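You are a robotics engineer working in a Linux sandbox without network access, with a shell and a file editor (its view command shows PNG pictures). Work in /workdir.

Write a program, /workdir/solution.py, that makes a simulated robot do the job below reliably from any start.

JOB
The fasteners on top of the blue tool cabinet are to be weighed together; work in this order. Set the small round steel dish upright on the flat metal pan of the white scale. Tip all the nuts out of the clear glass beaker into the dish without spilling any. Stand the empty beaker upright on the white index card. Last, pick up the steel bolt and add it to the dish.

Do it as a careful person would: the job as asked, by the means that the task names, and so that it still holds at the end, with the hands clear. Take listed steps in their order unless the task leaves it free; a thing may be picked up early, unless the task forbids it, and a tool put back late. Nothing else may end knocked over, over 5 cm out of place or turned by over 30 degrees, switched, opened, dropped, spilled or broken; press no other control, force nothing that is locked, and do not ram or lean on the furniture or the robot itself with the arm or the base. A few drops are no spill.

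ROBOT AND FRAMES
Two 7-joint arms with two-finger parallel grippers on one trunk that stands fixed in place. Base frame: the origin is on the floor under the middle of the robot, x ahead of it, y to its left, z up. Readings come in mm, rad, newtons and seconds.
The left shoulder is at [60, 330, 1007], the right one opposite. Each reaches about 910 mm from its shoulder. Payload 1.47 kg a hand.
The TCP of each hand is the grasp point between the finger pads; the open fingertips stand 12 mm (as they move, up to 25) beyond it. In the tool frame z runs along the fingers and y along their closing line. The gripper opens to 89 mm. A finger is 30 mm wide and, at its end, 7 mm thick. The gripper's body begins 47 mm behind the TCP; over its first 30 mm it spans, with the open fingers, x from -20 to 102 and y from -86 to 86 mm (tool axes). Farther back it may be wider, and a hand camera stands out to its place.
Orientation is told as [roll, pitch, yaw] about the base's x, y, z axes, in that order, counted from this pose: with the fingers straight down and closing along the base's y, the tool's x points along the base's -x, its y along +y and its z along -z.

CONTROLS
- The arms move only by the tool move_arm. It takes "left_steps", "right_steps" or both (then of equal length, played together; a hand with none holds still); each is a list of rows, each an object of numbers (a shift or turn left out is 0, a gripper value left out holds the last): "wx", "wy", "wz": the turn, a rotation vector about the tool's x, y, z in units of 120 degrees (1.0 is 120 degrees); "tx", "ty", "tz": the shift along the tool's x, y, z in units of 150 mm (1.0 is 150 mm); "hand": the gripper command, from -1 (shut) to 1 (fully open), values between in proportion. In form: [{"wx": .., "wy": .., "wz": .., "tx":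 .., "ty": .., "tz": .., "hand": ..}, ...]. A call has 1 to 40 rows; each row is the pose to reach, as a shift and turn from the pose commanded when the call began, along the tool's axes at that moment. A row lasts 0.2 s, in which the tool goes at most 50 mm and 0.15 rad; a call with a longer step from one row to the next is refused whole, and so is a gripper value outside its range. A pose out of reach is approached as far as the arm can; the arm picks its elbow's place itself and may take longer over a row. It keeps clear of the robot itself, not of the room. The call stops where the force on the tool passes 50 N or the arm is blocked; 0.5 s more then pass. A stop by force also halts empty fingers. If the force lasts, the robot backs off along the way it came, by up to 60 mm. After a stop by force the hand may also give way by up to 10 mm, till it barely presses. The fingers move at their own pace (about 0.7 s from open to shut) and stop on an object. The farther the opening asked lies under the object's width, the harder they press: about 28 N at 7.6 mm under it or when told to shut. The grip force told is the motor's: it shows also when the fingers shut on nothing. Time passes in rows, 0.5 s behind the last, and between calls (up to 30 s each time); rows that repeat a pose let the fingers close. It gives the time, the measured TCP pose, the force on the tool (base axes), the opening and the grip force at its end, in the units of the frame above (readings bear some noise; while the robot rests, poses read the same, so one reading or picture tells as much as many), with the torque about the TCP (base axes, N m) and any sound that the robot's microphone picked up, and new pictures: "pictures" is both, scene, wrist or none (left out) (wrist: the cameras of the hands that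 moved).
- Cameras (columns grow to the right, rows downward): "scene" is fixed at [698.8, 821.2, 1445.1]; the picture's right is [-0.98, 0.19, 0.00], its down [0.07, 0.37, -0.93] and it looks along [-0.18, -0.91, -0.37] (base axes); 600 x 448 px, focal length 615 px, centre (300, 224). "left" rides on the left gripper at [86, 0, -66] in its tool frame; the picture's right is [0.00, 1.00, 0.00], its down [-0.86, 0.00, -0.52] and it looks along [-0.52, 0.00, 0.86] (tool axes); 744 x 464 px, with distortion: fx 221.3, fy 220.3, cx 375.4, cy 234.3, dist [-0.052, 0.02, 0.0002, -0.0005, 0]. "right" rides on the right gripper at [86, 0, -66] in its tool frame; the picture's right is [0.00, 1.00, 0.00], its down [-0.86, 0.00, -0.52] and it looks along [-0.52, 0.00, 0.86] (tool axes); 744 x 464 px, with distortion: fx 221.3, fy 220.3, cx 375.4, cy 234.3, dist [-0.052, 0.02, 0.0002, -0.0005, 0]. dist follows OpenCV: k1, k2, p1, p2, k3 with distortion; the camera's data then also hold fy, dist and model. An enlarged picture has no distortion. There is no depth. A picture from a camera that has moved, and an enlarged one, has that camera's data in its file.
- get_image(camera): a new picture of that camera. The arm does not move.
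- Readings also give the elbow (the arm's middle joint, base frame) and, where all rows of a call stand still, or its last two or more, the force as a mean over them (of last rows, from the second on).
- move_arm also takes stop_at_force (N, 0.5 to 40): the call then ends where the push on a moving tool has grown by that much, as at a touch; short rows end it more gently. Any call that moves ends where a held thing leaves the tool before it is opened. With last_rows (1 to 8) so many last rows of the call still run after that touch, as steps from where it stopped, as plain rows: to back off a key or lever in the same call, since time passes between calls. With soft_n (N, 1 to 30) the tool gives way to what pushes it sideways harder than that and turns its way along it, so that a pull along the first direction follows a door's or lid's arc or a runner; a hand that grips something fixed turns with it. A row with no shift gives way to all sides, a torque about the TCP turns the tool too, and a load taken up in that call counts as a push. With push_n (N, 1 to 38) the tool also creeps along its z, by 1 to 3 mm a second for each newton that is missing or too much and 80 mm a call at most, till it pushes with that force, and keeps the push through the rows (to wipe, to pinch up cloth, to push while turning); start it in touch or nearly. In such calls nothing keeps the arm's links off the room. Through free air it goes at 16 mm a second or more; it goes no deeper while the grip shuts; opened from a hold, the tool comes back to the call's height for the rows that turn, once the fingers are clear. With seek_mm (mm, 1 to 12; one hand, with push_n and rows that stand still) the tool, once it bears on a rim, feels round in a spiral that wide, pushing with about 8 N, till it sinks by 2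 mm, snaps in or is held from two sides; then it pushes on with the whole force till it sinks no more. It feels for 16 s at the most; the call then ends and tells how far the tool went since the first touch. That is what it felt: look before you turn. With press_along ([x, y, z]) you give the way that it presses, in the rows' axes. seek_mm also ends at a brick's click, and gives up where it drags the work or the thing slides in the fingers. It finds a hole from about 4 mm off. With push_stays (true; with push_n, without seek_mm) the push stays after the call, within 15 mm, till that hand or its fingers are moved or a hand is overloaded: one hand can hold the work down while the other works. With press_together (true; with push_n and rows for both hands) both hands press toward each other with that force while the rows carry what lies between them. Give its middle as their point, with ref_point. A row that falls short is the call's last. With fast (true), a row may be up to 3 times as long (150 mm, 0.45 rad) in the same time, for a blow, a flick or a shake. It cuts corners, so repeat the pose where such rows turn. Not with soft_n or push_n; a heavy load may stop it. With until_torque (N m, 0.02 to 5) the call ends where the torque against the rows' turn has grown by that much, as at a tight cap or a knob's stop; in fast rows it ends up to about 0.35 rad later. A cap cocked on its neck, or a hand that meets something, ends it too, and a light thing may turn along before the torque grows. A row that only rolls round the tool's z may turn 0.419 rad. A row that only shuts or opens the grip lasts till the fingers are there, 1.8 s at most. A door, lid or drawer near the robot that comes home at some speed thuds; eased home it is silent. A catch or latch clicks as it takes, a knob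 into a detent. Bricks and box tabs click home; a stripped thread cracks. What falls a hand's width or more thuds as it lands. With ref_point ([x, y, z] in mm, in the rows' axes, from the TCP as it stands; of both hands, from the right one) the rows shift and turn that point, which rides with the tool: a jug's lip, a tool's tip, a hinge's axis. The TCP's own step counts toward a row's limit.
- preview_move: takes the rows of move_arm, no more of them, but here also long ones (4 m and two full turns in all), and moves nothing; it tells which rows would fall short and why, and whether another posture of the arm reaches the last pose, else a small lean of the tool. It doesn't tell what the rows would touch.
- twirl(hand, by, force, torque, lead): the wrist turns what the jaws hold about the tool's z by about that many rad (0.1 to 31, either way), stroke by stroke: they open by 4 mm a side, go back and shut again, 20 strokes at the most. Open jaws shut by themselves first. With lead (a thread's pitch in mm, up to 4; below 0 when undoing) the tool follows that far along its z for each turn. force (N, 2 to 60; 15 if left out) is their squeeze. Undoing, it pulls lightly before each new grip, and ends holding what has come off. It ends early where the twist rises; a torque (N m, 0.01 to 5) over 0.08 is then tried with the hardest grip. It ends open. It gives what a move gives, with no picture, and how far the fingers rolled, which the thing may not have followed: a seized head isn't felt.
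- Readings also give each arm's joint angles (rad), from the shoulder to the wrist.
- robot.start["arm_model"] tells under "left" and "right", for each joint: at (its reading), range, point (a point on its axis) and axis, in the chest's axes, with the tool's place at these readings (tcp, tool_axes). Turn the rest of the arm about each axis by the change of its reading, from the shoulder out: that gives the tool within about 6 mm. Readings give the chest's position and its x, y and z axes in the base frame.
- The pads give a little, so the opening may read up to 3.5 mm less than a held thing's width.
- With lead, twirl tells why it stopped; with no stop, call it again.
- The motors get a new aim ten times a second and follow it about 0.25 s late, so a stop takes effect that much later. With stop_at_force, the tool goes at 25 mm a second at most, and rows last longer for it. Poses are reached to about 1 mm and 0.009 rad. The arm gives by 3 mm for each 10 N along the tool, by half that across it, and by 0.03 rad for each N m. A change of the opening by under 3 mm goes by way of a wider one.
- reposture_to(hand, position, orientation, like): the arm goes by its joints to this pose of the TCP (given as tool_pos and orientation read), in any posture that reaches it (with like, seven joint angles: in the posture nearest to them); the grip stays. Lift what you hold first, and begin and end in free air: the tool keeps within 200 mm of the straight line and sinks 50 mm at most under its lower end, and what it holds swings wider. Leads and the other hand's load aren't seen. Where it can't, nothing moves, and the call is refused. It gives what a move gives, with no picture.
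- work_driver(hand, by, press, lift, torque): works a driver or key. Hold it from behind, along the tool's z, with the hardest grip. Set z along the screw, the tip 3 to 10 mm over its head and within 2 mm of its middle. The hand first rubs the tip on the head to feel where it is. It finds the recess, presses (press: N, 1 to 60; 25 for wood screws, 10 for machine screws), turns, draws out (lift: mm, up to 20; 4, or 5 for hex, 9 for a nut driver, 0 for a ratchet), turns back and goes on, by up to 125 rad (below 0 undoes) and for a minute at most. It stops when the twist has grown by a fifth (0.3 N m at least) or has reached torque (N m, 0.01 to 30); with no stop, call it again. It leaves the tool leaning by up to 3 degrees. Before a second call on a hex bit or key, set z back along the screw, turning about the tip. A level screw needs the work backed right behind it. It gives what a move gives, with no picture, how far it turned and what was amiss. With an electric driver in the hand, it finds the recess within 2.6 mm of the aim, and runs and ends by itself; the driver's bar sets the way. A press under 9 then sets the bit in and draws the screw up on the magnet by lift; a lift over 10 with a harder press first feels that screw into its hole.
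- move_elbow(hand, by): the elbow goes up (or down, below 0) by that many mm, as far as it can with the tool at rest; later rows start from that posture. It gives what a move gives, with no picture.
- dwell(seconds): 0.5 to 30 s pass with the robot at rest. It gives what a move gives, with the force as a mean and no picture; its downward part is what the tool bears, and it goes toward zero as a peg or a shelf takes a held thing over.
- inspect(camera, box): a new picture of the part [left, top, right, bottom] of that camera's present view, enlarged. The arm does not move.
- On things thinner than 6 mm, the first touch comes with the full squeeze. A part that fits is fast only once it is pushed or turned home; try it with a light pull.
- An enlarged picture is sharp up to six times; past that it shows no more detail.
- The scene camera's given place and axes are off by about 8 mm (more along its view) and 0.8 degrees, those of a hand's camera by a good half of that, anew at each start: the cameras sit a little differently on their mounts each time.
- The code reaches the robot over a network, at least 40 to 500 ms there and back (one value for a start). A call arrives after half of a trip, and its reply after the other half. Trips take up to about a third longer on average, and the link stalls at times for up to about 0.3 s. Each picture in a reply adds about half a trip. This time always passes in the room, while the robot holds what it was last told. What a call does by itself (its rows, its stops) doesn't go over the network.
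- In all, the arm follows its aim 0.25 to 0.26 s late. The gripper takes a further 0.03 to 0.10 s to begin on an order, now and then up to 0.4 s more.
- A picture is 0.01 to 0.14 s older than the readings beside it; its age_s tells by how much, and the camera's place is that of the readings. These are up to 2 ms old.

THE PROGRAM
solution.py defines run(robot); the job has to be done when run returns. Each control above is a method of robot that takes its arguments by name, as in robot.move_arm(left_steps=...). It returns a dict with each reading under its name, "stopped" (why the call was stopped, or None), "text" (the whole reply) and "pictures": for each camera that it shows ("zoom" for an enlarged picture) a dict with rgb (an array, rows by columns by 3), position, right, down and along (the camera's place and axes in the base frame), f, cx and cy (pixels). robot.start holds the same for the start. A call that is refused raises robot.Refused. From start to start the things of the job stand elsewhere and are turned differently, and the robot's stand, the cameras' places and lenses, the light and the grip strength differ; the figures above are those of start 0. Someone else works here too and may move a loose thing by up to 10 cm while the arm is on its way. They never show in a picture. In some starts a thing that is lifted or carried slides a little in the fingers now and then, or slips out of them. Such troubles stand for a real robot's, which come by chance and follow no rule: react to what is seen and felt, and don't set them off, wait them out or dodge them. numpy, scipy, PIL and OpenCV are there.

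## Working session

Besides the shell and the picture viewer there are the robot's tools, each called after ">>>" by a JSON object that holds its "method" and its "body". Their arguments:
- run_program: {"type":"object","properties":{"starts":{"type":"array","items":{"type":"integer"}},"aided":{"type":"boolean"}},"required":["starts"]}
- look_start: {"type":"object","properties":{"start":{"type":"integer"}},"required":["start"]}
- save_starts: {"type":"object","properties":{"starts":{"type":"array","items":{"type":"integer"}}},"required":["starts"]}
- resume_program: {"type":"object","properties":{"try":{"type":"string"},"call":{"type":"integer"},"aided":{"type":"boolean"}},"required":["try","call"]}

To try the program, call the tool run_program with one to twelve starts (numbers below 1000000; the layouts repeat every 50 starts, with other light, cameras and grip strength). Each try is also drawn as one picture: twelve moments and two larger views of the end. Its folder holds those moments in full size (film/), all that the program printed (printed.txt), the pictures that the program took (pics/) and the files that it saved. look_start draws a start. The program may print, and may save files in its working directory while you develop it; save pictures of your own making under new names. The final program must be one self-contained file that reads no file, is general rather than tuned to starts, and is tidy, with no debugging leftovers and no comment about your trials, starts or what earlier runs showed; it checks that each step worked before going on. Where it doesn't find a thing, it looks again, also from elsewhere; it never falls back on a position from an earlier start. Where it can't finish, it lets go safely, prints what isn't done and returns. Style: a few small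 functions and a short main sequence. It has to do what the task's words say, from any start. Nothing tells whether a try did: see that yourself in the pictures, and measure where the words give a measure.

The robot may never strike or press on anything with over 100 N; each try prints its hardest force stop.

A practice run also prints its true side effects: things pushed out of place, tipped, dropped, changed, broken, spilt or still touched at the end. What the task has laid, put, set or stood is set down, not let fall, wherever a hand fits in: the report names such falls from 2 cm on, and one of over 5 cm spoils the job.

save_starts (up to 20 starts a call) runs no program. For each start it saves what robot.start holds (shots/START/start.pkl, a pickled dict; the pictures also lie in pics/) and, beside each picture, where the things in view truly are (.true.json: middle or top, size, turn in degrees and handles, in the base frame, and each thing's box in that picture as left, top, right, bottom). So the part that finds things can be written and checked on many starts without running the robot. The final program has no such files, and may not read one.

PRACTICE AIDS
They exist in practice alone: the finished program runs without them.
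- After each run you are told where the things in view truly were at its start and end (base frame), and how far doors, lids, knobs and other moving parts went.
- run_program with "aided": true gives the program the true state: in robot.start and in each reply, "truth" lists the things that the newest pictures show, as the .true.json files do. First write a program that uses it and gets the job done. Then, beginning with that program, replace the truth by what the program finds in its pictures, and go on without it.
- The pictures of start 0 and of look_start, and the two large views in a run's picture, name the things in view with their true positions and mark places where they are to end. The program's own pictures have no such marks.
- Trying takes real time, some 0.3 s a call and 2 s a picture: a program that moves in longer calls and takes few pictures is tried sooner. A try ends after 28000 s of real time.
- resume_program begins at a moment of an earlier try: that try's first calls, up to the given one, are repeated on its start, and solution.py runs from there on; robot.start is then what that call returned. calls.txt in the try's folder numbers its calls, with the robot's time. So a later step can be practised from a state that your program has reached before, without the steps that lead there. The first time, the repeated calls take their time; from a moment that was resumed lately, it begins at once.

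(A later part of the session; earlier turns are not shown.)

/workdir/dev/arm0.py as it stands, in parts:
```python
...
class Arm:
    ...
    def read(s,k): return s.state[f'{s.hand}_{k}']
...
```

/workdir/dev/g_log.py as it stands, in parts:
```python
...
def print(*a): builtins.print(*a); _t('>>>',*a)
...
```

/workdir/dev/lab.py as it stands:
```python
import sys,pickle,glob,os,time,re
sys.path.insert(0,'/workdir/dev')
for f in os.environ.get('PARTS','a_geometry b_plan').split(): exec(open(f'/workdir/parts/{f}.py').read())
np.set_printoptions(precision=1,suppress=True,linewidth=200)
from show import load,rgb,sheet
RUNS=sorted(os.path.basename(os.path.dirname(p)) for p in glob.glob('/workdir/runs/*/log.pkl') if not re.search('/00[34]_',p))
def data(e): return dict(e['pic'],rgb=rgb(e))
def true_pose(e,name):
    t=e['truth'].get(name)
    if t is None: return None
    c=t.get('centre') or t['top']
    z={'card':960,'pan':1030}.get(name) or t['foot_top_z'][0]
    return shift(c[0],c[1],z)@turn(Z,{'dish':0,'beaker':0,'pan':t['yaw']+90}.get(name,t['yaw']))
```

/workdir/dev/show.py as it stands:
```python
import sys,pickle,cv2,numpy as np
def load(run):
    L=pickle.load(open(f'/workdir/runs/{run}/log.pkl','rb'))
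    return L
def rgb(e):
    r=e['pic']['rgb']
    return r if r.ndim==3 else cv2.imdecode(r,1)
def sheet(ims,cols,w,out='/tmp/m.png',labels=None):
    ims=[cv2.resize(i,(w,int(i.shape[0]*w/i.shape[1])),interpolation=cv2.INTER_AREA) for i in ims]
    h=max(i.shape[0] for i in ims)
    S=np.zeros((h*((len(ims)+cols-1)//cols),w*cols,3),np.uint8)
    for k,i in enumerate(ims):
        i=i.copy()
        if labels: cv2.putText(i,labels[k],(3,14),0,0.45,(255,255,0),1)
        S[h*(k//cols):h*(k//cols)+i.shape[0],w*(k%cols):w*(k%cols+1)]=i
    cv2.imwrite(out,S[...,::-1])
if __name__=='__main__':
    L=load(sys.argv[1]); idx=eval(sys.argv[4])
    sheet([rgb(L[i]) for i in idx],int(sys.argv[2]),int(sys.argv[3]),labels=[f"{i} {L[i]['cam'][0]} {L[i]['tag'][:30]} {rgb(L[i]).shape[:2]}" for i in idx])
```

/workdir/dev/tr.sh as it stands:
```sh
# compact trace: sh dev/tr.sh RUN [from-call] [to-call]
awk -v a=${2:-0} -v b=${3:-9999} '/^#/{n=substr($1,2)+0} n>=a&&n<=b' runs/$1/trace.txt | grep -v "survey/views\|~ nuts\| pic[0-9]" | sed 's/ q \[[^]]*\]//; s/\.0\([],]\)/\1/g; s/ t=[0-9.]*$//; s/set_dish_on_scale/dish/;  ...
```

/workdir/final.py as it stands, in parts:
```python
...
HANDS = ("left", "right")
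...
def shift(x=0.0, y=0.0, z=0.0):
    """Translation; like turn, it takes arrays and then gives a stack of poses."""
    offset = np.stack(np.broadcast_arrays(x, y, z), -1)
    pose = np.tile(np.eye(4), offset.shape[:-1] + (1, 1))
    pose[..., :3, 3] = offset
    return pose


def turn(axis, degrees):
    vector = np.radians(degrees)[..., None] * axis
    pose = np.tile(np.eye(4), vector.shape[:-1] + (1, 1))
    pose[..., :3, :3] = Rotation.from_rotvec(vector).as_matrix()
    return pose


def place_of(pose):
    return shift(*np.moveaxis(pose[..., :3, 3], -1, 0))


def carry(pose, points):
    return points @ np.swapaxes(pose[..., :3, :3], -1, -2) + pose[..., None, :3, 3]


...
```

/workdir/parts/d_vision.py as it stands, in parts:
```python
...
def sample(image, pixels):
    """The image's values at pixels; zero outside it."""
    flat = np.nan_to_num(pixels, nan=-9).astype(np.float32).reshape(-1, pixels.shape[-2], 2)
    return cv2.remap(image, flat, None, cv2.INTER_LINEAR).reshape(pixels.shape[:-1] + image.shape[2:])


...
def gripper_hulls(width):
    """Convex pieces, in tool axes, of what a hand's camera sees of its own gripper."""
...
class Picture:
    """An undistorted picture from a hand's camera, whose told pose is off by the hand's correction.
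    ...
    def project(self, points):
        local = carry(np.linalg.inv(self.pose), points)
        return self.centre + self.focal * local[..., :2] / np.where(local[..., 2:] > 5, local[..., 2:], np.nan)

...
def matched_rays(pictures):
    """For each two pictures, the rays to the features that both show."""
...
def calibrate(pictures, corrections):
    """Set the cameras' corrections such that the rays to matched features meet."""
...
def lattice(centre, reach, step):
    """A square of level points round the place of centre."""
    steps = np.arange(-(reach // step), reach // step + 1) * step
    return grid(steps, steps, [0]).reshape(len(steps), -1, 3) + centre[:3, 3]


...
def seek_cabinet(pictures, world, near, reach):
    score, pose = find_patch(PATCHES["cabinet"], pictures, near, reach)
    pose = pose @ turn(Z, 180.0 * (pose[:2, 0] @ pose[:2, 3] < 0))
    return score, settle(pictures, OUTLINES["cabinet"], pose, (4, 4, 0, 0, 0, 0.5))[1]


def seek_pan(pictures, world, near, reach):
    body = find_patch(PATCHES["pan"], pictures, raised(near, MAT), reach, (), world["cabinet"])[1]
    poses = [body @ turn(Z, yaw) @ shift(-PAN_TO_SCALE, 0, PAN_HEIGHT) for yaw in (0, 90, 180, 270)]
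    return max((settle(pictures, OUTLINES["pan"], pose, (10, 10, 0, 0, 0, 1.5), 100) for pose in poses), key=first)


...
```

>>> {"method": "run_program", "body": {"starts": [14,15,16,17,18,19,20,21,22,23], "aided": true}}

```text
start 14: the program ran to its end; ended at 336 s after 139 calls; force stops 0; side effects: none; picture: runs/008_start14/film.png
truly, at the start (base frame, mm): steel parts dish middle [797.0, -70.0, 981.0], turned 90.0 degrees; bench scale pan top [697.0, 190.0, 1030.0], turned -90.0 degrees; lab beaker middle [617.0, -112.0, 1007.0], turned 90.0 degrees; card top [722.0, -228.0, 962.0], turned -105.0 degrees; bolt middle [540.0, 210.0, 969.0], turned 110.0 degrees; nut dish top [797.0, -70.0, 974.0], turned 90.0 degrees
truly, at the end (base frame, mm): steel parts dish middle [693.0, 181.0, 1051.0], turned 64.0 degrees; bench scale pan top [697.0, 190.0, 1030.0], turned -90.0 degrees; lab beaker middle [719.0, -227.0, 1010.0], turned 31.0 degrees; nut middle [731.0, 216.0, 1052.0], turned 127.0 degrees; nut middle [708.0, 183.0, 1048.0], turned -129.0 degrees; nut middle [670.0, 190.0, 1048.0], turned -66.0 degrees; nut middle [676.0, 133.0, 1048.0], turned -70.0 degrees; card top [722.0, -228.0, 962.0], turned -105.0 degrees; bolt middle [694.0, 182.0, 1053.0], turned 114.0 degrees; nut dish top [693.0, 181.0, 1044.0], turned 64.0 degrees; insulating tape middle [298.0, -540.0, 869.0], turned -90.0 degrees; tester power switch middle [526.0, -555.0, 910.0], turned to -30.0 degrees (shut -30.0, open 30.0); marker pen middle [268.0, -750.0, 869.0], turned -82.0 degrees; tester mode dial middle [526.0, -647.0, 910.0], turned to -66.0 degrees (shut -66.0, open 66.0); cell tester plug middle [586.0, -445.0, 916.0], turned -90.0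 degrees
truly, parts that move: tester power switch turns from -30 (shut) to 30 (open) degrees: -30 at the start, -30 to -30 on the way, -30 at the end; tester mode dial turns from -66 (shut) to 66 (open) degrees: -66 at the start, -66 to -66 on the way, -66 at the end; scale power key slides from 0 (shut) to 2 (open) mm: -0 at the start, -0 to -0 on the way, -0 at the end; scale tare key slides from 0 (shut) to 2 (open) mm: -0 at the start, -0 to -0 on the way, -0 at the end; top tool cabinet drawer slides from 0 (shut) to 375 (open) mm: 0 at the start, 0 to 0 on the way, 0 at the end; first aid cabinet door turns from 0 (shut) to 105 (open) degrees: 0 at the start, 0 to 0 on the way, 0 at the end; second tool cabinet drawer slides from 0 (shut) to 375 (open) mm: 0 at the start, 0 to 0 on the way, 0 at the end; third tool cabinet drawer slides from 0 (shut) to 375 (open) mm: 0 at the start, 0 to 0 on the way, 0 at the end
Looking again: the dish is no longer where it was

start 15: the program ran to its end; ended at 733 s after 301 calls; force stops 0; side effects: none; picture: runs/008_start15/film.png
truly, at the start (base frame, mm): steel parts dish middle [762.0, -160.0, 981.0], turned 179.0 degrees; bench scale pan top [674.0, 190.0, 1030.0], turned -90.0 degrees; lab beaker middle [594.0, -112.0, 1007.0], turned 90.0 degrees; card top [583.0, -217.0, 962.0], turned -168.0 degrees; bolt middle [493.0, 87.0, 969.0], turned -46.0 degrees; nut dish top [762.0, -160.0, 974.0], turned 179.0 degrees; index card middle [583.0, -217.0, 961.0], turned 16.0 degrees
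truly, at the end (base frame, mm): steel parts dish middle [670.0, 184.0, 1051.0], turned -162.0 degrees; bench scale pan top [674.0, 190.0, 1030.0], turned -90.0 degrees; lab beaker middle [579.0, -216.0, 1010.0], turned 48.0 degrees; nut middle [651.0, 144.0, 1048.0], turned -52.0 degrees; nut middle [683.0, 197.0, 1052.0], turned 105.0 degrees; nut middle [722.0, 169.0, 1052.0], turned 80.0 degrees; nut middle [633.0, 166.0, 1048.0], turned -44.0 degrees; card top [583.0, -217.0, 962.0], turned -168.0 degrees; bolt middle [671.0, 187.0, 1053.0], turned -39.0 degrees; nut dish top [670.0, 184.0, 1044.0], turned -162.0 degrees; insulating tape middle [298.0, -540.0, 869.0], turned -90.0 degrees; tester power switch middle [526.0, -555.0, 910.0], turned to -30.0 degrees (shut -30.0, open 30.0); marker pen middle [268.0, -750.0, 869.0], turned -82.0 degrees; tester mode dial middle [526.0, -647.0, 910.0], turned to -66.0 degrees (shut -66.0, open 66.0); cell tester plug middle [586.0, -445.0, 916.0], turned -90.0 degrees
truly, parts that move: tester power switch turns from -30 (shut) to 30 (open) degrees: -30 at the start, -30 to -30 on the way, -30 at the end; tester mode dial turns from -66 (shut) to 66 (open) degrees: -66 at the start, -66 to -66 on the way, -66 at the end; scale power key slides from 0 (shut) to 2 (open) mm: -0 at the start, -0 to -0 on the way, -0 at the end; scale tare key slides from 0 (shut) to 2 (open) mm: -0 at the start, -0 to -0 on the way, -0 at the end; top tool cabinet drawer slides from 0 (shut) to 375 (open) mm: 0 at the start, 0 to 0 on the way, 0 at the end; first aid cabinet door turns from 0 (shut) to 105 (open) degrees: 0 at the start, 0 to 0 on the way, 0 at the end; second tool cabinet drawer slides from 0 (shut) to 375 (open) mm: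 0 at the start, 0 to 0 on the way, 0 at the end; third tool cabinet drawer slides from 0 (shut) to 375 (open) mm: 0 at the start, 0 to 0 on the way, 0 at the end
Looking again: the dish is no longer where it was
Looking again: no hand has a clear way to the bolt
Looking again: no hand has a clear way to the bolt
Looking again: no hand has a clear way to the bolt
Looking again: no hand has a clear way to the bolt
Looking again: no hand has a clear way to the bolt
Looking again: no hand has a clear way to the bolt
Looking again: no hand has a clear way to the bolt
Looking again: no hand has a clear way to the bolt
Looking again: no hand has a clear way to the bolt
Looking again: no hand has a clear way to the bolt
Not done: add bolt

start 16: the program ran to its end; ended at 323 s after 141 calls; force stops 0; side effects: none; picture: runs/008_start16/film.png
truly, at the start (base frame, mm): steel parts dish middle [820.0, -45.0, 981.0], turned -5.0 degrees; bench scale pan top [682.0, 240.0, 1030.0], turned -90.0 degrees; lab beaker middle [602.0, -62.0, 1007.0], turned 90.0 degrees; card top [614.0, -198.0, 962.0], turned 86.0 degrees; bolt middle [511.0, -111.0, 969.0], turned 2.0 degrees; nut dish top [820.0, -45.0, 974.0], turned -5.0 degrees
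truly, at the end (base frame, mm): steel parts dish middle [675.0, 237.0, 1051.0], turned 7.0 degrees; bench scale pan top [682.0, 240.0, 1030.0], turned -90.0 degrees; lab beaker middle [612.0, -199.0, 1010.0], turned 66.0 degrees; nut middle [700.0, 227.0, 1048.0], turned 39.0 degrees; nut middle [665.0, 213.0, 1048.0], turned 24.0 degrees; nut middle [671.0, 191.0, 1052.0], turned -150.0 degrees; nut middle [682.0, 232.0, 1048.0], turned -7.0 degrees; card top [614.0, -198.0, 962.0], turned 86.0 degrees; bolt middle [675.0, 247.0, 1052.0], turned 44.0 degrees; nut dish top [675.0, 237.0, 1044.0], turned 7.0 degrees; insulating tape middle [298.0, -490.0, 869.0], turned -90.0 degrees; marker pen middle [268.0, -700.0, 869.0], turned -82.0 degrees; tester power switch middle [526.0, -505.0, 910.0], turned to -30.0 degrees (shut -30.0, open 30.0); tester mode dial middle [527.0, -597.0, 910.0], turned to -66.0 degrees (shut -66.0, open 66.0); tester start button middle [531.0, -675.0, 910.0], slid to -0.0 (shut 0.0, open 4.0)
truly, parts that move: tester power switch turns from -30 (shut) to 30 (open) degrees: -30 at the start, -30 to -30 on the way, -30 at the end; tester mode dial turns from -66 (shut) to 66 (open) degrees: -66 at the start, -66 to -66 on the way, -66 at the end; tester start button slides from 0 (shut) to 4 (open) mm: -0 at the start, -0 to -0 on the way, -0 at the end; scale power key slides from 0 (shut) to 2 (open) mm: -0 at the start, -0 to -0 on the way, -0 at the end; top tool cabinet drawer slides from 0 (shut) to 375 (open) mm: 0 at the start, 0 to 0 on the way, 0 at the end; scale tare key slides from 0 (shut) to 2 (open) mm: -0 at the start, -0 to -0 on the way, -0 at the end; first aid cabinet door turns from 0 (shut) to 105 (open) degrees: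 0 at the start, 0 to 0 on the way, 0 at the end; second tool cabinet drawer slides from 0 (shut) to 375 (open) mm: 0 at the start, 0 to 0 on the way, 0 at the end
Looking again: the bolt is not to be seen where it should be

start 17: the program ran to its end; ended at 285 s after 139 calls; force stops 0; side effects: none; picture: runs/008_start17/film.png
truly, at the start (base frame, mm): steel parts dish middle [777.0, -198.0, 981.0], turned 7.0 degrees; bench scale pan top [608.0, 169.0, 1030.0], turned -90.0 degrees; lab beaker middle [528.0, -115.0, 1007.0], turned 90.0 degrees; card top [501.0, -268.0, 962.0], turned 84.0 degrees; bolt middle [580.0, -14.0, 969.0], turned -21.0 degrees; nut dish top [777.0, -198.0, 974.0], turned 7.0 degrees; bench scale middle [640.0, 169.0, 995.0], turned 90.0 degrees; top tool cabinet drawer middle [569.0, -30.0, 872.0], slid to 0.0 (shut 0.0, open 375.0); scale power key middle [756.0, 234.0, 1015.0], slid to -0.0 (shut 0.0, open 2.0); first aid cabinet door middle [756.0, -30.0, 1580.0], turned to 0.0 degrees (shut 0.0, open 105.0); index card middle [501.0, -268.0, 961.0], turned -92.0 degrees
truly, at the end (base frame, mm): steel parts dish middle [607.0, 165.0, 1051.0], turned 37.0 degrees; bench scale pan top [608.0, 169.0, 1030.0], turned -90.0 degrees; lab beaker middle [496.0, -270.0, 1010.0], turned 37.0 degrees; nut middle [586.0, 180.0, 1048.0], turned 116.0 degrees; nut middle [627.0, 120.0, 1052.0], turned 60.0 degrees; nut middle [613.0, 128.0, 1052.0], turned 36.0 degrees; nut middle [600.0, 146.0, 1048.0], turned -45.0 degrees; card top [501.0, -268.0, 962.0], turned 84.0 degrees; bolt middle [606.0, 165.0, 1053.0], turned 10.0 degrees; nut dish top [607.0, 165.0, 1044.0], turned 37.0 degrees; insulating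 tape middle [298.0, -590.0, 869.0], turned -90.0 degrees; tester power switch middle [526.0, -605.0, 910.0], turned to -30.0 degrees (shut -30.0, open 30.0); index card middle [501.0, -268.0, 961.0], turned -92.0 degrees; cell tester plug middle [586.0, -495.0, 916.0], turned -90.0 degrees; tester mode dial middle [527.0, -697.0, 910.0], turned to -66.0 degrees (shut -66.0, open 66.0); marker pen middle [268.0, -800.0, 869.0], turned -82.0 degrees
truly, parts that move: top tool cabinet drawer slides from 0 (shut) to 375 (open) mm: 0 at the start, 0 to 0 on the way, 0 at the end; scale power key slides from 0 (shut) to 2 (open) mm: -0 at the start, -0 to -0 on the way, -0 at the end; first aid cabinet door turns from 0 (shut) to 105 (open) degrees: 0 at the start, 0 to 0 on the way, 0 at the end; tester power switch turns from -30 (shut) to 30 (open) degrees: -30 at the start, -30 to -30 on the way, -30 at the end; tester mode dial turns from -66 (shut) to 66 (open) degrees: -66 at the start, -66 to -66 on the way, -66 at the end; scale tare key slides from 0 (shut) to 2 (open) mm: -0 at the start, -0 to -0 on the way, -0 at the end; second tool cabinet drawer slides from 0 (shut) to 375 (open) mm: 0 at the start, 0 to 0 on the way, 0 at the end; third tool cabinet drawer slides from 0 (shut) to 375 (open) mm: 0 at the start, 0 to 0 on the way, 0 at the end
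Looking again: the dish is no longer where it was

start 18: the program ran to its end; ended at 258 s after 117 calls; force stops 0; side effects: none; picture: runs/008_start18/film.png
truly, at the start (base frame, mm): steel parts dish middle [727.0, -158.0, 981.0], turned -178.0 degrees; bench scale pan top [565.0, 190.0, 1030.0], turned -90.0 degrees; lab beaker middle [485.0, -112.0, 1007.0], turned 90.0 degrees; nut middle [485.0, -95.0, 968.0], turned 90.0 degrees; nut middle [485.0, -125.0, 968.0], turned 90.0 degrees; nut middle [466.0, -110.0, 968.0], turned 90.0 degrees; nut middle [504.0, -110.0, 968.0], turned 90.0 degrees; card top [532.0, -243.0, 962.0], turned -31.0 degrees; bolt middle [620.0, 6.0, 969.0], turned -92.0 degrees; nut dish top [727.0, -158.0, 974.0], turned -178.0 degrees; index card middle [532.0, -243.0, 961.0], turned 153.0 degrees; bench scale middle [597.0, 190.0, 995.0], turned 90.0 degrees
truly, at the end (base frame, mm): steel parts dish middle [563.0, 194.0, 1051.0], turned -139.0 degrees; bench scale pan top [565.0, 190.0, 1030.0], turned -90.0 degrees; lab beaker middle [531.0, -243.0, 1010.0], turned 58.0 degrees; nut middle [584.0, 197.0, 1048.0], turned 30.0 degrees; nut middle [548.0, 186.0, 1048.0], turned 162.0 degrees; nut middle [564.0, 142.0, 1048.0], turned -26.0 degrees; nut middle [571.0, 177.0, 1052.0], turned 62.0 degrees; card top [532.0, -243.0, 962.0], turned -31.0 degrees; bolt middle [566.0, 190.0, 1053.0], turned -114.0 degrees; nut dish top [563.0, 194.0, 1044.0], turned -139.0 degrees; insulating tape middle [298.0, -540.0, 869.0], turned -90.0 degrees; tester power switch middle [526.0, -555.0, 910.0], turned to -30.0 degrees (shut -30.0, open 30.0); marker pen middle [268.0, -750.0, 869.0], turned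 -82.0 degrees; tester mode dial middle [526.0, -647.0, 910.0], turned to -66.0 degrees (shut -66.0, open 66.0); cell tester plug middle [586.0, -445.0, 916.0], turned -90.0 degrees
truly, parts that move: tester power switch turns from -30 (shut) to 30 (open) degrees: -30 at the start, -30 to -30 on the way, -30 at the end; tester mode dial turns from -66 (shut) to 66 (open) degrees: -66 at the start, -66 to -66 on the way, -66 at the end; scale power key slides from 0 (shut) to 2 (open) mm: -0 at the start, -0 to -0 on the way, -0 at the end; scale tare key slides from 0 (shut) to 2 (open) mm: -0 at the start, -0 to -0 on the way, -0 at the end; top tool cabinet drawer slides from 0 (shut) to 375 (open) mm: 0 at the start, 0 to 0 on the way, 0 at the end; first aid cabinet door turns from 0 (shut) to 105 (open) degrees: 0 at the start, 0 to 0 on the way, 0 at the end; second tool cabinet drawer slides from 0 (shut) to 375 (open) mm: 0 at the start, 0 to 0 on the way, 0 at the end; third tool cabinet drawer slides from 0 (shut) to 375 (open) mm: 0 at the start, 0 to 0 on the way, 0 at the end

start 19: the program ran to its end; ended at 614 s after 295 calls; force stops 0; side effects: none; picture: runs/008_start19/film.png
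truly, at the start (base frame, mm): steel parts dish middle [756.0, -146.0, 981.0], turned 91.0 degrees; bench scale pan top [633.0, 190.0, 1030.0], turned -90.0 degrees; lab beaker middle [553.0, -112.0, 1007.0], turned 90.0 degrees; card top [441.0, -157.0, 962.0], turned 85.0 degrees; bolt middle [586.0, -16.0, 969.0], turned -146.0 degrees; nut dish top [756.0, -146.0, 974.0], turned 91.0 degrees; index card middle [441.0, -157.0, 961.0], turned -91.0 degrees; top tool cabinet drawer middle [519.0, 20.0, 872.0], slid to 0.0 (shut 0.0, open 375.0)
truly, at the end (base frame, mm): steel parts dish middle [626.0, 184.0, 1051.0], turned 118.0 degrees; bench scale pan top [633.0, 190.0, 1030.0], turned -90.0 degrees; lab beaker middle [438.0, -157.0, 1010.0], turned 88.0 degrees; nut middle [622.0, 192.0, 1052.0], turned -87.0 degrees; nut middle [619.0, 139.0, 1052.0], turned -126.0 degrees; nut middle [620.0, 212.0, 1052.0], turned -76.0 degrees; card top [441.0, -157.0, 962.0], turned 85.0 degrees; bolt middle [640.0, 168.0, 1050.0], turned -136.0 degrees; nut dish top [626.0, 184.0, 1044.0], turned 118.0 degrees; insulating tape middle [248.0, -540.0, 869.0], turned -90.0 degrees; tester power switch middle [476.0, -555.0, 910.0], turned to -30.0 degrees (shut -30.0, open 30.0); tester mode dial middle [476.0, -647.0, 910.0], turned to -66.0 degrees (shut -66.0, open 66.0); cell tester plug middle [536.0, -445.0, 916.0], turned -90.0 degrees; marker pen middle [218.0, -750.0, 869.0], turned -82.0 degrees; tester start button middle [481.0, -725.0, 910.0], slid to -0.0 (shut 0.0, open 4.0)
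truly, parts that move: top tool cabinet drawer slides from 0 (shut) to 375 (open) mm: 0 at the start, 0 to 0 on the way, 0 at the end; tester power switch turns from -30 (shut) to 30 (open) degrees: -30 at the start, -30 to -30 on the way, -30 at the end; tester mode dial turns from -66 (shut) to 66 (open) degrees: -66 at the start, -66 to -66 on the way, -66 at the end; tester start button slides from 0 (shut) to 4 (open) mm: -0 at the start, -0 to -0 on the way, -0 at the end; scale power key slides from 0 (shut) to 2 (open) mm: -0 at the start, -0 to -0 on the way, -0 at the end; scale tare key slides from 0 (shut) to 2 (open) mm: -0 at the start, -0 to -0 on the way, -0 at the end; first aid cabinet door turns from 0 (shut) to 105 (open) degrees: 0 at the start, 0 to 0 on the way, 0 at the end; second tool cabinet drawer slides from 0 (shut) to 375 (open) mm: 0 at the start, 0 to 0 on the way, 0 at the end
Looking again: no hand has a clear way to the bolt
Looking again: no hand has a clear way to the bolt
Looking again: no hand has a clear way to the bolt
Looking again: no hand has a clear way to the bolt
Looking again: no hand has a clear way to the bolt
Looking again: no hand has a clear way to the bolt
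Looking again: no hand has a clear way to the bolt
Looking again: no hand has a clear way to the bolt
Looking again: no hand has a clear way to the bolt
Looking again: no hand has a clear way to the bolt
Looking again: no hand has a clear way to the bolt
Not done: add bolt

start 20: the program ran to its end; ended at 307 s after 141 calls; force stops 0; side effects: none; picture: runs/008_start20/film.png
truly, at the start (base frame, mm): steel parts dish middle [806.0, -96.0, 981.0], turned 38.0 degrees; bench scale pan top [643.0, 190.0, 1030.0], turned -90.0 degrees; lab beaker middle [563.0, -112.0, 1007.0], turned 90.0 degrees; card top [614.0, -251.0, 962.0], turned -17.0 degrees; bolt middle [649.0, -24.0, 969.0], turned 25.0 degrees; nut dish top [806.0, -96.0, 974.0], turned 38.0 degrees; index card middle [614.0, -251.0, 961.0], turned 167.0 degrees
truly, at the end (base frame, mm): steel parts dish middle [642.0, 187.0, 1051.0], turned 56.0 degrees; bench scale pan top [643.0, 190.0, 1030.0], turned -90.0 degrees; lab beaker middle [609.0, -252.0, 1010.0], turned 64.0 degrees; nut middle [644.0, 135.0, 1052.0], turned 69.0 degrees; nut middle [644.0, 212.0, 1052.0], turned -85.0 degrees; nut middle [614.0, 148.0, 1048.0], turned -123.0 degrees; nut middle [625.0, 160.0, 1048.0], turned -167.0 degrees; card top [614.0, -251.0, 962.0], turned -17.0 degrees; bolt middle [639.0, 194.0, 1052.0], turned 33.0 degrees; nut dish top [642.0, 187.0, 1044.0], turned 56.0 degrees; insulating tape middle [298.0, -540.0, 869.0], turned -90.0 degrees; tester power switch middle [526.0, -555.0, 910.0], turned to -30.0 degrees (shut -30.0, open 30.0); marker pen middle [268.0, -750.0, 869.0], turned -82.0 degrees; tester mode dial middle [526.0, -647.0, 910.0], turned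 to -66.0 degrees (shut -66.0, open 66.0); cell tester plug middle [586.0, -445.0, 916.0], turned -90.0 degrees
truly, parts that move: tester power switch turns from -30 (shut) to 30 (open) degrees: -30 at the start, -30 to -30 on the way, -30 at the end; tester mode dial turns from -66 (shut) to 66 (open) degrees: -66 at the start, -66 to -66 on the way, -66 at the end; scale power key slides from 0 (shut) to 2 (open) mm: -0 at the start, -0 to -0 on the way, -0 at the end; scale tare key slides from 0 (shut) to 2 (open) mm: -0 at the start, -0 to -0 on the way, -0 at the end; top tool cabinet drawer slides from 0 (shut) to 375 (open) mm: 0 at the start, 0 to 0 on the way, 0 at the end; first aid cabinet door turns from 0 (shut) to 105 (open) degrees: 0 at the start, 0 to 0 on the way, 0 at the end; second tool cabinet drawer slides from 0 (shut) to 375 (open) mm: 0 at the start, 0 to 0 on the way, 0 at the end; third tool cabinet drawer slides from 0 (shut) to 375 (open) mm: 0 at the start, 0 to 0 on the way, 0 at the end
Looking again: the dish is no longer where it was

start 21: the program ran to its end; ended at 633 s after 297 calls; force stops 0; side effects: none; picture: runs/008_start21/film.png
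truly, at the start (base frame, mm): steel parts dish middle [787.0, -163.0, 981.0], turned 43.0 degrees; bench scale pan top [713.0, 190.0, 1031.0], turned -90.0 degrees; lab beaker middle [633.0, -112.0, 1007.0], turned 90.0 degrees; card top [518.0, -76.0, 962.0], turned 163.0 degrees; bolt middle [617.0, -245.0, 969.0], turned 22.0 degrees; nut dish top [787.0, -163.0, 974.0], turned 43.0 degrees; index card middle [518.0, -76.0, 961.0], turned -13.0 degrees
truly, at the end (base frame, mm): steel parts dish middle [706.0, 184.0, 1052.0], turned 64.0 degrees; bench scale pan top [713.0, 190.0, 1031.0], turned -90.0 degrees; lab beaker middle [514.0, -78.0, 1010.0], turned 80.0 degrees; nut middle [704.0, 137.0, 1049.0], turned 40.0 degrees; nut middle [664.0, 212.0, 1052.0], turned 103.0 degrees; nut middle [711.0, 179.0, 1049.0], turned -52.0 degrees; nut middle [658.0, 180.0, 1048.0], turned 177.0 degrees; card top [518.0, -76.0, 962.0], turned 163.0 degrees; bolt middle [700.0, 192.0, 1053.0], turned 54.0 degrees; nut dish top [706.0, 184.0, 1045.0], turned 64.0 degrees; insulating tape middle [298.0, -540.0, 869.0], turned -90.0 degrees; tester power switch middle [526.0, -555.0, 910.0], turned to -30.0 degrees (shut -30.0, open 30.0); marker pen middle [268.0, -750.0, 869.0], turned -82.0 degrees; tester mode dial middle [526.0, -647.0, 910.0], turned to -66.0 degrees (shut -66.0, open 66.0); cell tester plug middle [586.0, -445.0, 916.0], turned -90.0 degrees
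truly, parts that move: tester power switch turns from -30 (shut) to 30 (open) degrees: -30 at the start, -30 to -30 on the way, -30 at the end; tester mode dial turns from -66 (shut) to 66 (open) degrees: -66 at the start, -66 to -66 on the way, -66 at the end; top tool cabinet drawer slides from 0 (shut) to 375 (open) mm: 0 at the start, 0 to 0 on the way, 0 at the end; scale power key slides from 0 (shut) to 2 (open) mm: -0 at the start, -0 to -0 on the way, -0 at the end; scale tare key slides from 0 (shut) to 2 (open) mm: -0 at the start, -0 to -0 on the way, -0 at the end; first aid cabinet door turns from 0 (shut) to 105 (open) degrees: 0 at the start, 0 to 0 on the way, 0 at the end; second tool cabinet drawer slides from 0 (shut) to 375 (open) mm: 0 at the start, 0 to 0 on the way, 0 at the end; third tool cabinet drawer slides from 0 (shut) to 375 (open) mm: 0 at the start, 0 to 0 on the way, 0 at the end
Looking again: no hand has a clear way to the bolt
Looking again: no hand has a clear way to the bolt
Looking again: no hand has a clear way to the bolt
Looking again: no hand has a clear way to the bolt
Looking again: no hand has a clear way to the bolt
Looking again: no hand has a clear way to the bolt
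Looking again: no hand has a clear way to the bolt
Looking again: no hand has a clear way to the bolt
Looking again: no hand has a clear way to the bolt
Looking again: no hand has a clear way to the bolt
Looking again: no hand has a clear way to the bolt
Not done: add bolt

start 22: the program ran to its end; ended at 283 s after 137 calls; force stops 0; side effects: none; picture: runs/008_start22/film.png
truly, at the start (base frame, mm): steel parts dish middle [811.0, -88.0, 981.0], turned 12.0 degrees; bench scale pan top [579.0, 190.0, 1030.0], turned -90.0 degrees; lab beaker middle [499.0, -112.0, 1007.0], turned 90.0 degrees; card top [663.0, -234.0, 962.0], turned -12.0 degrees; bolt middle [539.0, 5.0, 969.0], turned -156.0 degrees; nut dish top [811.0, -88.0, 974.0], turned 12.0 degrees; bench scale middle [611.0, 190.0, 995.0], turned 90.0 degrees; index card middle [663.0, -234.0, 961.0], turned 172.0 degrees
truly, at the end (base frame, mm): steel parts dish middle [578.0, 184.0, 1051.0], turned 38.0 degrees; bench scale pan top [579.0, 190.0, 1030.0], turned -90.0 degrees; lab beaker middle [661.0, -237.0, 1010.0], turned 95.0 degrees; nut middle [551.0, 202.0, 1048.0], turned 27.0 degrees; nut middle [623.0, 212.0, 1052.0], turned 36.0 degrees; nut middle [551.0, 230.0, 1052.0], turned 151.0 degrees; nut middle [579.0, 207.0, 1048.0], turned 179.0 degrees; card top [663.0, -234.0, 962.0], turned -12.0 degrees; bolt middle [578.0, 185.0, 1053.0], turned -140.0 degrees; nut dish top [578.0, 184.0, 1044.0], turned 38.0 degrees; insulating tape middle [298.0, -540.0, 869.0], turned -90.0 degrees; tester power switch middle [526.0, -555.0, 910.0], turned to -30.0 degrees (shut -30.0, open 30.0); marker pen middle [268.0, -750.0, 869.0], turned -82.0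 degrees; tester mode dial middle [526.0, -647.0, 910.0], turned to -66.0 degrees (shut -66.0, open 66.0); cell tester plug middle [586.0, -445.0, 916.0], turned -90.0 degrees
truly, parts that move: tester power switch turns from -30 (shut) to 30 (open) degrees: -30 at the start, -30 to -30 on the way, -30 at the end; tester mode dial turns from -66 (shut) to 66 (open) degrees: -66 at the start, -66 to -66 on the way, -66 at the end; scale power key slides from 0 (shut) to 2 (open) mm: -0 at the start, -0 to -0 on the way, -0 at the end; scale tare key slides from 0 (shut) to 2 (open) mm: -0 at the start, -0 to -0 on the way, -0 at the end; top tool cabinet drawer slides from 0 (shut) to 375 (open) mm: 0 at the start, 0 to 0 on the way, 0 at the end; first aid cabinet door turns from 0 (shut) to 105 (open) degrees: 0 at the start, 0 to 0 on the way, 0 at the end; second tool cabinet drawer slides from 0 (shut) to 375 (open) mm: 0 at the start, 0 to 0 on the way, 0 at the end; third tool cabinet drawer slides from 0 (shut) to 375 (open) mm: 0 at the start, 0 to 0 on the way, 0 at the end
Looking again: the dish is no longer where it was

start 23: the program ran to its end; ended at 153 s after 94 calls; force stops 0; side effects: none; picture: runs/008_start23/film.png
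truly, at the start (base frame, mm): steel parts dish middle [715.0, -66.0, 981.0], turned 72.0 degrees; bench scale pan top [639.0, 190.0, 1030.0], turned -90.0 degrees; lab beaker middle [559.0, -112.0, 1007.0], turned 90.0 degrees; card top [631.0, -227.0, 962.0], turned 157.0 degrees; bolt middle [496.0, -183.0, 969.0], turned 11.0 degrees; nut dish top [715.0, -66.0, 974.0], turned 72.0 degrees; index card middle [631.0, -227.0, 961.0], turned -19.0 degrees
truly, at the end (base frame, mm): steel parts dish middle [715.0, -66.0, 981.0], turned 72.0 degrees; bench scale pan top [639.0, 190.0, 1030.0], turned -90.0 degrees; lab beaker middle [559.0, -112.0, 1007.0], turned 90.0 degrees; nut middle [559.0, -95.0, 968.0], turned 90.0 degrees; nut middle [559.0, -125.0, 968.0], turned 90.0 degrees; nut middle [540.0, -110.0, 968.0], turned 90.0 degrees; nut middle [578.0, -110.0, 968.0], turned 90.0 degrees; card top [631.0, -227.0, 962.0], turned 157.0 degrees; bolt middle [496.0, -183.0, 969.0], turned 11.0 degrees; nut dish top [715.0, -66.0, 974.0], turned 72.0 degrees; insulating tape middle [298.0, -540.0, 869.0], turned -90.0 degrees; tester power switch middle [526.0, -555.0, 910.0], turned to -30.0 degrees (shut -30.0, open 30.0); marker pen middle [268.0, -750.0, 869.0], turned -82.0 degrees; tester mode dial middle [526.0, -647.0, 910.0], turned to -66.0 degrees (shut -66.0, open 66.0); cell tester plug middle [586.0, -445.0, 916.0], turned -90.0 degrees
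truly, parts that move: tester power switch turns from -30 (shut) to 30 (open) degrees: -30 at the start, -30 to -30 on the way, -30 at the end; tester mode dial turns from -66 (shut) to 66 (open) degrees: -66 at the start, -66 to -66 on the way, -66 at the end; scale power key slides from 0 (shut) to 2 (open) mm: -0 at the start, -0 to -0 on the way, -0 at the end; scale tare key slides from 0 (shut) to 2 (open) mm: -0 at the start, -0 to -0 on the way, -0 at the end; top tool cabinet drawer slides from 0 (shut) to 375 (open) mm: 0 at the start, 0 to 0 on the way, 0 at the end; first aid cabinet door turns from 0 (shut) to 105 (open) degrees: 0 at the start, 0 to 0 on the way, 0 at the end; second tool cabinet drawer slides from 0 (shut) to 375 (open) mm: 0 at the start, 0 to 0 on the way, 0 at the end
Looking again: it found no way there; nothing moved
Giving up: the pan was not found
Not done: set dish on scale
Not done: pour nuts
Not done: stand beaker on card
Not done: add bolt
```

```bash
cd /workdir; for r in 15 19 21; do grep "find bolt n=8\|find cabinet" runs/008_start$r/trace.txt | sed -n '1,2p;4,5p' | cut -c1-110; done; sh dev/tr.sh 008_start23 | head -20;  grep -n "survey" runs/008_start23/trace.txt | grep -v " pic" | head -14 | cut -c1-170; sh dev/tr.sh 008_start16 | grep -B8 -A6 ">>>"
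```

```text
      find cabinet n=2 0.50 [668.0, 21.0, 960.0] yaw -0  t=5.6
      find cabinet n=8 0.35 [670.0, 26.0, 960.0] yaw 0  t=8.1
      find bolt n=8 0.76 [494.0, 87.0, 960.0] yaw -46 err 1  t=1.1
      find bolt n=8 0.37 [885.0, -250.0, 960.0] yaw -90 err 487  t=2.0
      find cabinet n=2 0.51 [612.0, 16.0, 960.0] yaw -0  t=7.8
      find cabinet n=8 0.37 [620.0, 24.0, 960.0] yaw -0  t=7.6
      find bolt n=8 0.37 [835.0, -130.0, 960.0] yaw -90 err 356  t=1.2
      find bolt n=8 0.37 [835.0, -145.0, 960.0] yaw -90 err 369  t=1.2
      find cabinet n=2 0.51 [659.0, 22.0, 960.0] yaw 0  t=8.4
      find cabinet n=8 0.39 [670.0, 21.0, 960.0] yaw -0  t=4.8
      find bolt n=8 0.40 [885.0, -213.0, 960.0] yaw -90 err 445  t=1.1
      find bolt n=8 0.35 [885.0, -276.0, 960.0] yaw -90 err 503  t=1.5
  find cabinet n=2 0.47 [660, 18, 960] yaw 1 
  find cabinet n=8 0.45 [664, 12, 960] yaw 0 
  find pan n=8 0.59 [647, 195, 1030] yaw 0 err 9 NOT FOUND
  find pan n=16 0.57 [647, 190, 1030] yaw 0 err 8 NOT FOUND
>>> Looking again: it found no way there; nothing moved
  find pan n=8 0.59 [647, 195, 1030] yaw 0 err 9 NOT FOUND
  find pan n=16 0.56 [647, 190, 1030] yaw 0 err 8 NOT FOUND
  find pan n=24 0.55 [647, 197, 1030] yaw -0 err 11 NOT FOUND
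>>> Giving up: the pan was not found
#94 153.2 bring/take_posture r [249.9, -506.7, 1206.5] F [-0.4, 0, -0.1] w 88.6  
>>> Not done: set dish on scale
>>> Not done: pour nuts
>>> Not done: stand beaker on card
>>> Not done: add bolt
4:#3 8.7 survey/views/bring/take_posture r [249.8, -506.5, 1206.4] F [-0.7, 0.6, -0.5] w 88.6 q [-0.7, -0.8, -0.0, 2.1, -0.0, 1.6, 0.0]  
5:#4 12.2 survey/views/bring/take_posture l [536.0, 159.1, 1245.7] F [-0.1, 0.0, 0.6] w 88.9 q [0.3, -0.1, -0.1, 1.5, 0.4, 1.4, -0.1]  
7:#6 14.1 survey/views/bring/take_posture l [416.8, 131.0, 1193.2] F [1.9, -0.3, -0.1] w 88.9 q [0.5, -0.8, 0.0, 2.4, 0.0, 0.7, -0.0]  
9:#8 16.2 survey/views/bring/take_posture l [455.1, 14.4, 1245.9] F [-0.9, -0.2, 0.4] w 88.9 q [0.7, -0.1, 0.1, 1.5, -0.4, 1.4, 0.1]  
12:#10 17.7 survey/views/bring/take_posture l [540.5, 60.7, 1252.8] F [-0.4, 0.0, 0.5] w 88.9 q [0.5, 0.2, -0.0, 1.1, -0.0, 1.6, -0.1]  
15:#12 20.2 survey/views/bring/take_posture l [248.8, 506.6, 1206.6] F [0.3, -0.8, -0.3] w 88.9 q [-0.7, -0.9, -0.0, 2.1, -0.0, 1.6, 0.0]  
16:#13 23.4 survey/views/bring/take_posture r [456.2, 11.1, 1245.3] F [0.3, -0.3, -0.2] w 88.6 q [0.7, -0.1, 0.2, 1.5, -0.4, 1.4, 0.1]  
18:#15 25.5 survey/views/bring/take_posture r [422.2, -107.4, 1192.8] F [0.1, 0.3, 0.4] w 88.6 q [0.6, -0.7, -0.0, 2.4, -0.0, 0.7, 0.0]  
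21:#17 28.4 survey/views/bring/take_posture r [541.9, -128.4, 1245.4] F [0.1, 0.1, -1.0] w 88.6 q [0.4, -0.1, -0.1, 1.5, 0.4, 1.4, -0.1]  
24:#19 29.9 survey/views/bring/take_posture r [535.6, -33.1, 1245.0] F [-0.6, 0.7, 0.0] w 88.6 q [0.5, 0.2, 0.0, 1.1, -0.0, 1.5, 0.0]  
29:#21 44.5 survey/views/bring/take_posture r [249.9, -506.5, 1206.6] F [-0.2, -0.2, -0.2] w 88.6 q [-0.7, -0.8, -0.0, 2.1, -0.0, 1.6, 0.0]  
30:#22 46.2 survey/views/bring/take_posture l [510.2, 281.1, 1245.0] F [-0.2, 0.0, 0.5] w 88.9 q [0.0, -0.3, -0.1, 1.7, 0.4, 1.4, -0.1]  
32:#24 48.3 survey/views/bring/take_posture l [399.1, 229.0, 1192.7] F [1.0, 0.2, 0.1] w 88.9 q [0.3, -1.0, 0.0, 2.5, 0.0, 0.8, -0.0]  
34:#26 50.2 survey/views/bring/take_posture l [462.5, 124.2, 1245.9] F [1.3, 0.3, 0.0] w 88.9 q [0.6, -0.3, 0.1, 1.7, -0.4, 1.4, 0.1]  
#77 195.6 add_bolt/pick_up/bring/take_posture l [425.5, -39.5, 1180.3] F [-0.2, 1.2, 0.3] w 88.6  
#78 197.6 add_bolt/pick_up/approach l [491.8, -103.4, 1077.4] F [0.2, 0.9, -0.6] w 27.6  
  find bolt n=1 0.74 [514, -110, 960] yaw 2 err 3 
#80 200.1 add_bolt/pick_up/approach l [501.5, -105.4, 1042.5] F [-0.6, 0.1, -1.2] w 27.6  
  find bolt n=1 0.75 [511, -110, 960] yaw 3 err 1 
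#82 202.9 add_bolt/pick_up/approach l [505.1, -107.9, 1016.8] F [-0.7, 1, 0] w 27.6  
  ~ bolt [581, -57, 969] yaw 1.0 tilt 0
  find bolt n=1 0.08 [446, -202, 960] yaw 91 0.00 [637, 230, 1044] yaw 0 err 293 NOT FOUND
>>> Looking again: the bolt is not to be seen where it should be
#84 207.5 free_hands/rise l [430.4, -35.4, 1176.9] F [0.2, 0.1, -0.9] w 27.6  
  find pan n=8 0.90 [680, 241, 1030] yaw 0 err 2 
  find dish n=8 0.75 [674, 237, 1030] yaw 0 err 1 
  find beaker n=8 0.62 [615, -198, 960] yaw 0 err 3 
  find card n=8 0.93 [615, -195, 960] yaw -90 err 3 
  find bolt n=8 0.68 [581, -55, 960] yaw 6 err 2 
```

```bash
cd /workdir && cat > dev/lab2.py <<'EOF'
import os; os.environ['PARTS']='a_geometry b_plan c_paths d_vision e_arm f_job'
exec(open('/workdir/dev/lab.py').read())
RUNS=[r for r in RUNS if r>'007']
def pic(e,C): return Picture(data(e),C[e['cam']],[carry(e['tool'],h) for h in gripper_hulls(e['w'])])
def surveys(L):
    """lists of consecutive survey entries"""
    out=[];cur=[]
    for e in L:
        if e['tag'].startswith('survey/views'):
            cur.append(e)
            if e.get('finds'): out.append(cur); cur=[]
    return out
def tp(e,n):
    P=true_pose(e,n)
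    if P is not None and n=='beaker': P=place_of(P@turn(Z,e['truth']['beaker']['yaw'])@shift(2))
    return P
def cvec(c): return np.r_[c[:3,3],Rotation.from_matrix(c[:3,:3]).as_rotvec(True)].round(2)
EOF
cat > /tmp/t25.py <<'EOF'
exec(open('/workdir/dev/lab2.py').read())
np.set_printoptions(precision=2)
ims=[]
for run in ('008_start23','008_start19'):
    L=load(run); S=surveys(L); C={h:np.eye(4) for h in HANDS}
    ps=[pic(e,C) for e in S[0]]; home=[pic(e,C) for e in L[:2]]
    print([len(m[2]) for m in matched_rays(ps)])
    for use in (ps,home+ps):
        for c in C.values(): c[:]=np.eye(4)
        calibrate(use,list(C.values())); print(run,[cvec(c) for c in C.values()])
        W={'cabinet':S[0][-1]['finds'][0]['pose']}
        sc,W['cabinet']=seek_cabinet(ps,W,W['cabinet'],30); s,P=seek_pan(ps,W,W['cabinet'],330); print('  ',sc,W['cabinet'][:3,3],s,P[:3,3]-tp(S[0][-1],'pan')[:3,3])
    if '23' in run: ims+=[p.rgb for p in ps]
    else:
        pts=lattice(W['cabinet']@shift(z=12),360,1.5)
        ims+=[sample(p.rgb,p.project(pts))[-300:] for p in ps[:4]]
sheet(ims,4,480)
EOF
OMP_NUM_THREADS=1 python3 /tmp/t25.py; grep -B3 "no way there" runs/008_start23/trace.txt | cut -c1-170
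```

```text
[32, 11, 38, 30, 13, 12, 53, 22, 42, 59, 44, 15, 32, 33, 19, 36, 23, 12, 30, 40, 87, 33, 22, 52, 31, 56, 75]
008_start23 [array([ -0.11,  10.17, -25.11,  -0.06,  -0.13,   0.22]), array([  5.93,  -0.62, -19.03,  -0.2 ,   0.01,   0.69])]
   0.4507391 [663.39  12.27 960.  ] 0.5855733148621631 [7.76 4.56 0.  ]
008_start23 [array([ 0.81,  4.73, -8.38,  0.01, -0.08,  0.24]), array([ 5.93, -5.41, -2.67, -0.25,  0.07,  0.71])]
   0.5437373 [667.76  23.07 960.  ] 0.9123620956491859 [-0.67 -0.33  0.  ]
[64, 20, 69, 34, 26, 14, 54, 48, 52, 92, 74, 34, 26, 41, 27, 48, 25, 22, 34, 37, 78, 37, 22, 44, 34, 44, 43]
008_start19 [array([ 0.64,  2.27,  2.2 , -0.33,  0.58, -0.34]), array([-2.3 , -0.83, 10.6 ,  0.02,  0.36,  0.25])]
   0.364626 [620.67  23.76 960.  ] 0.8730085082557254 [-3.15 -2.45  0.  ]
008_start19 [array([ 0.29,  2.79, -3.74, -0.32,  0.63, -0.31]), array([-1.05,  0.22,  4.81, -0.04,  0.38,  0.28])]
   0.45174173 [618.47  23.18 960.  ] 0.8985415863864836 [0.12 0.5  0.  ]
#37 64.3 survey/views/bring/take_posture r [551.2, 81.0, 1212.9] F [0.5, 1.4, 0.1] w 88.6 q [0.8, 0.4, -0.2, 1.0, 0.2, 1.4, -0.4]  
#38 pic17 survey/views right f=212
      find pan n=16 0.57 [647.0, 190.0, 1030.0] yaw 0 err 8 NOT FOUND t=4.1
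>>> Looking again: it found no way there; nothing moved
```

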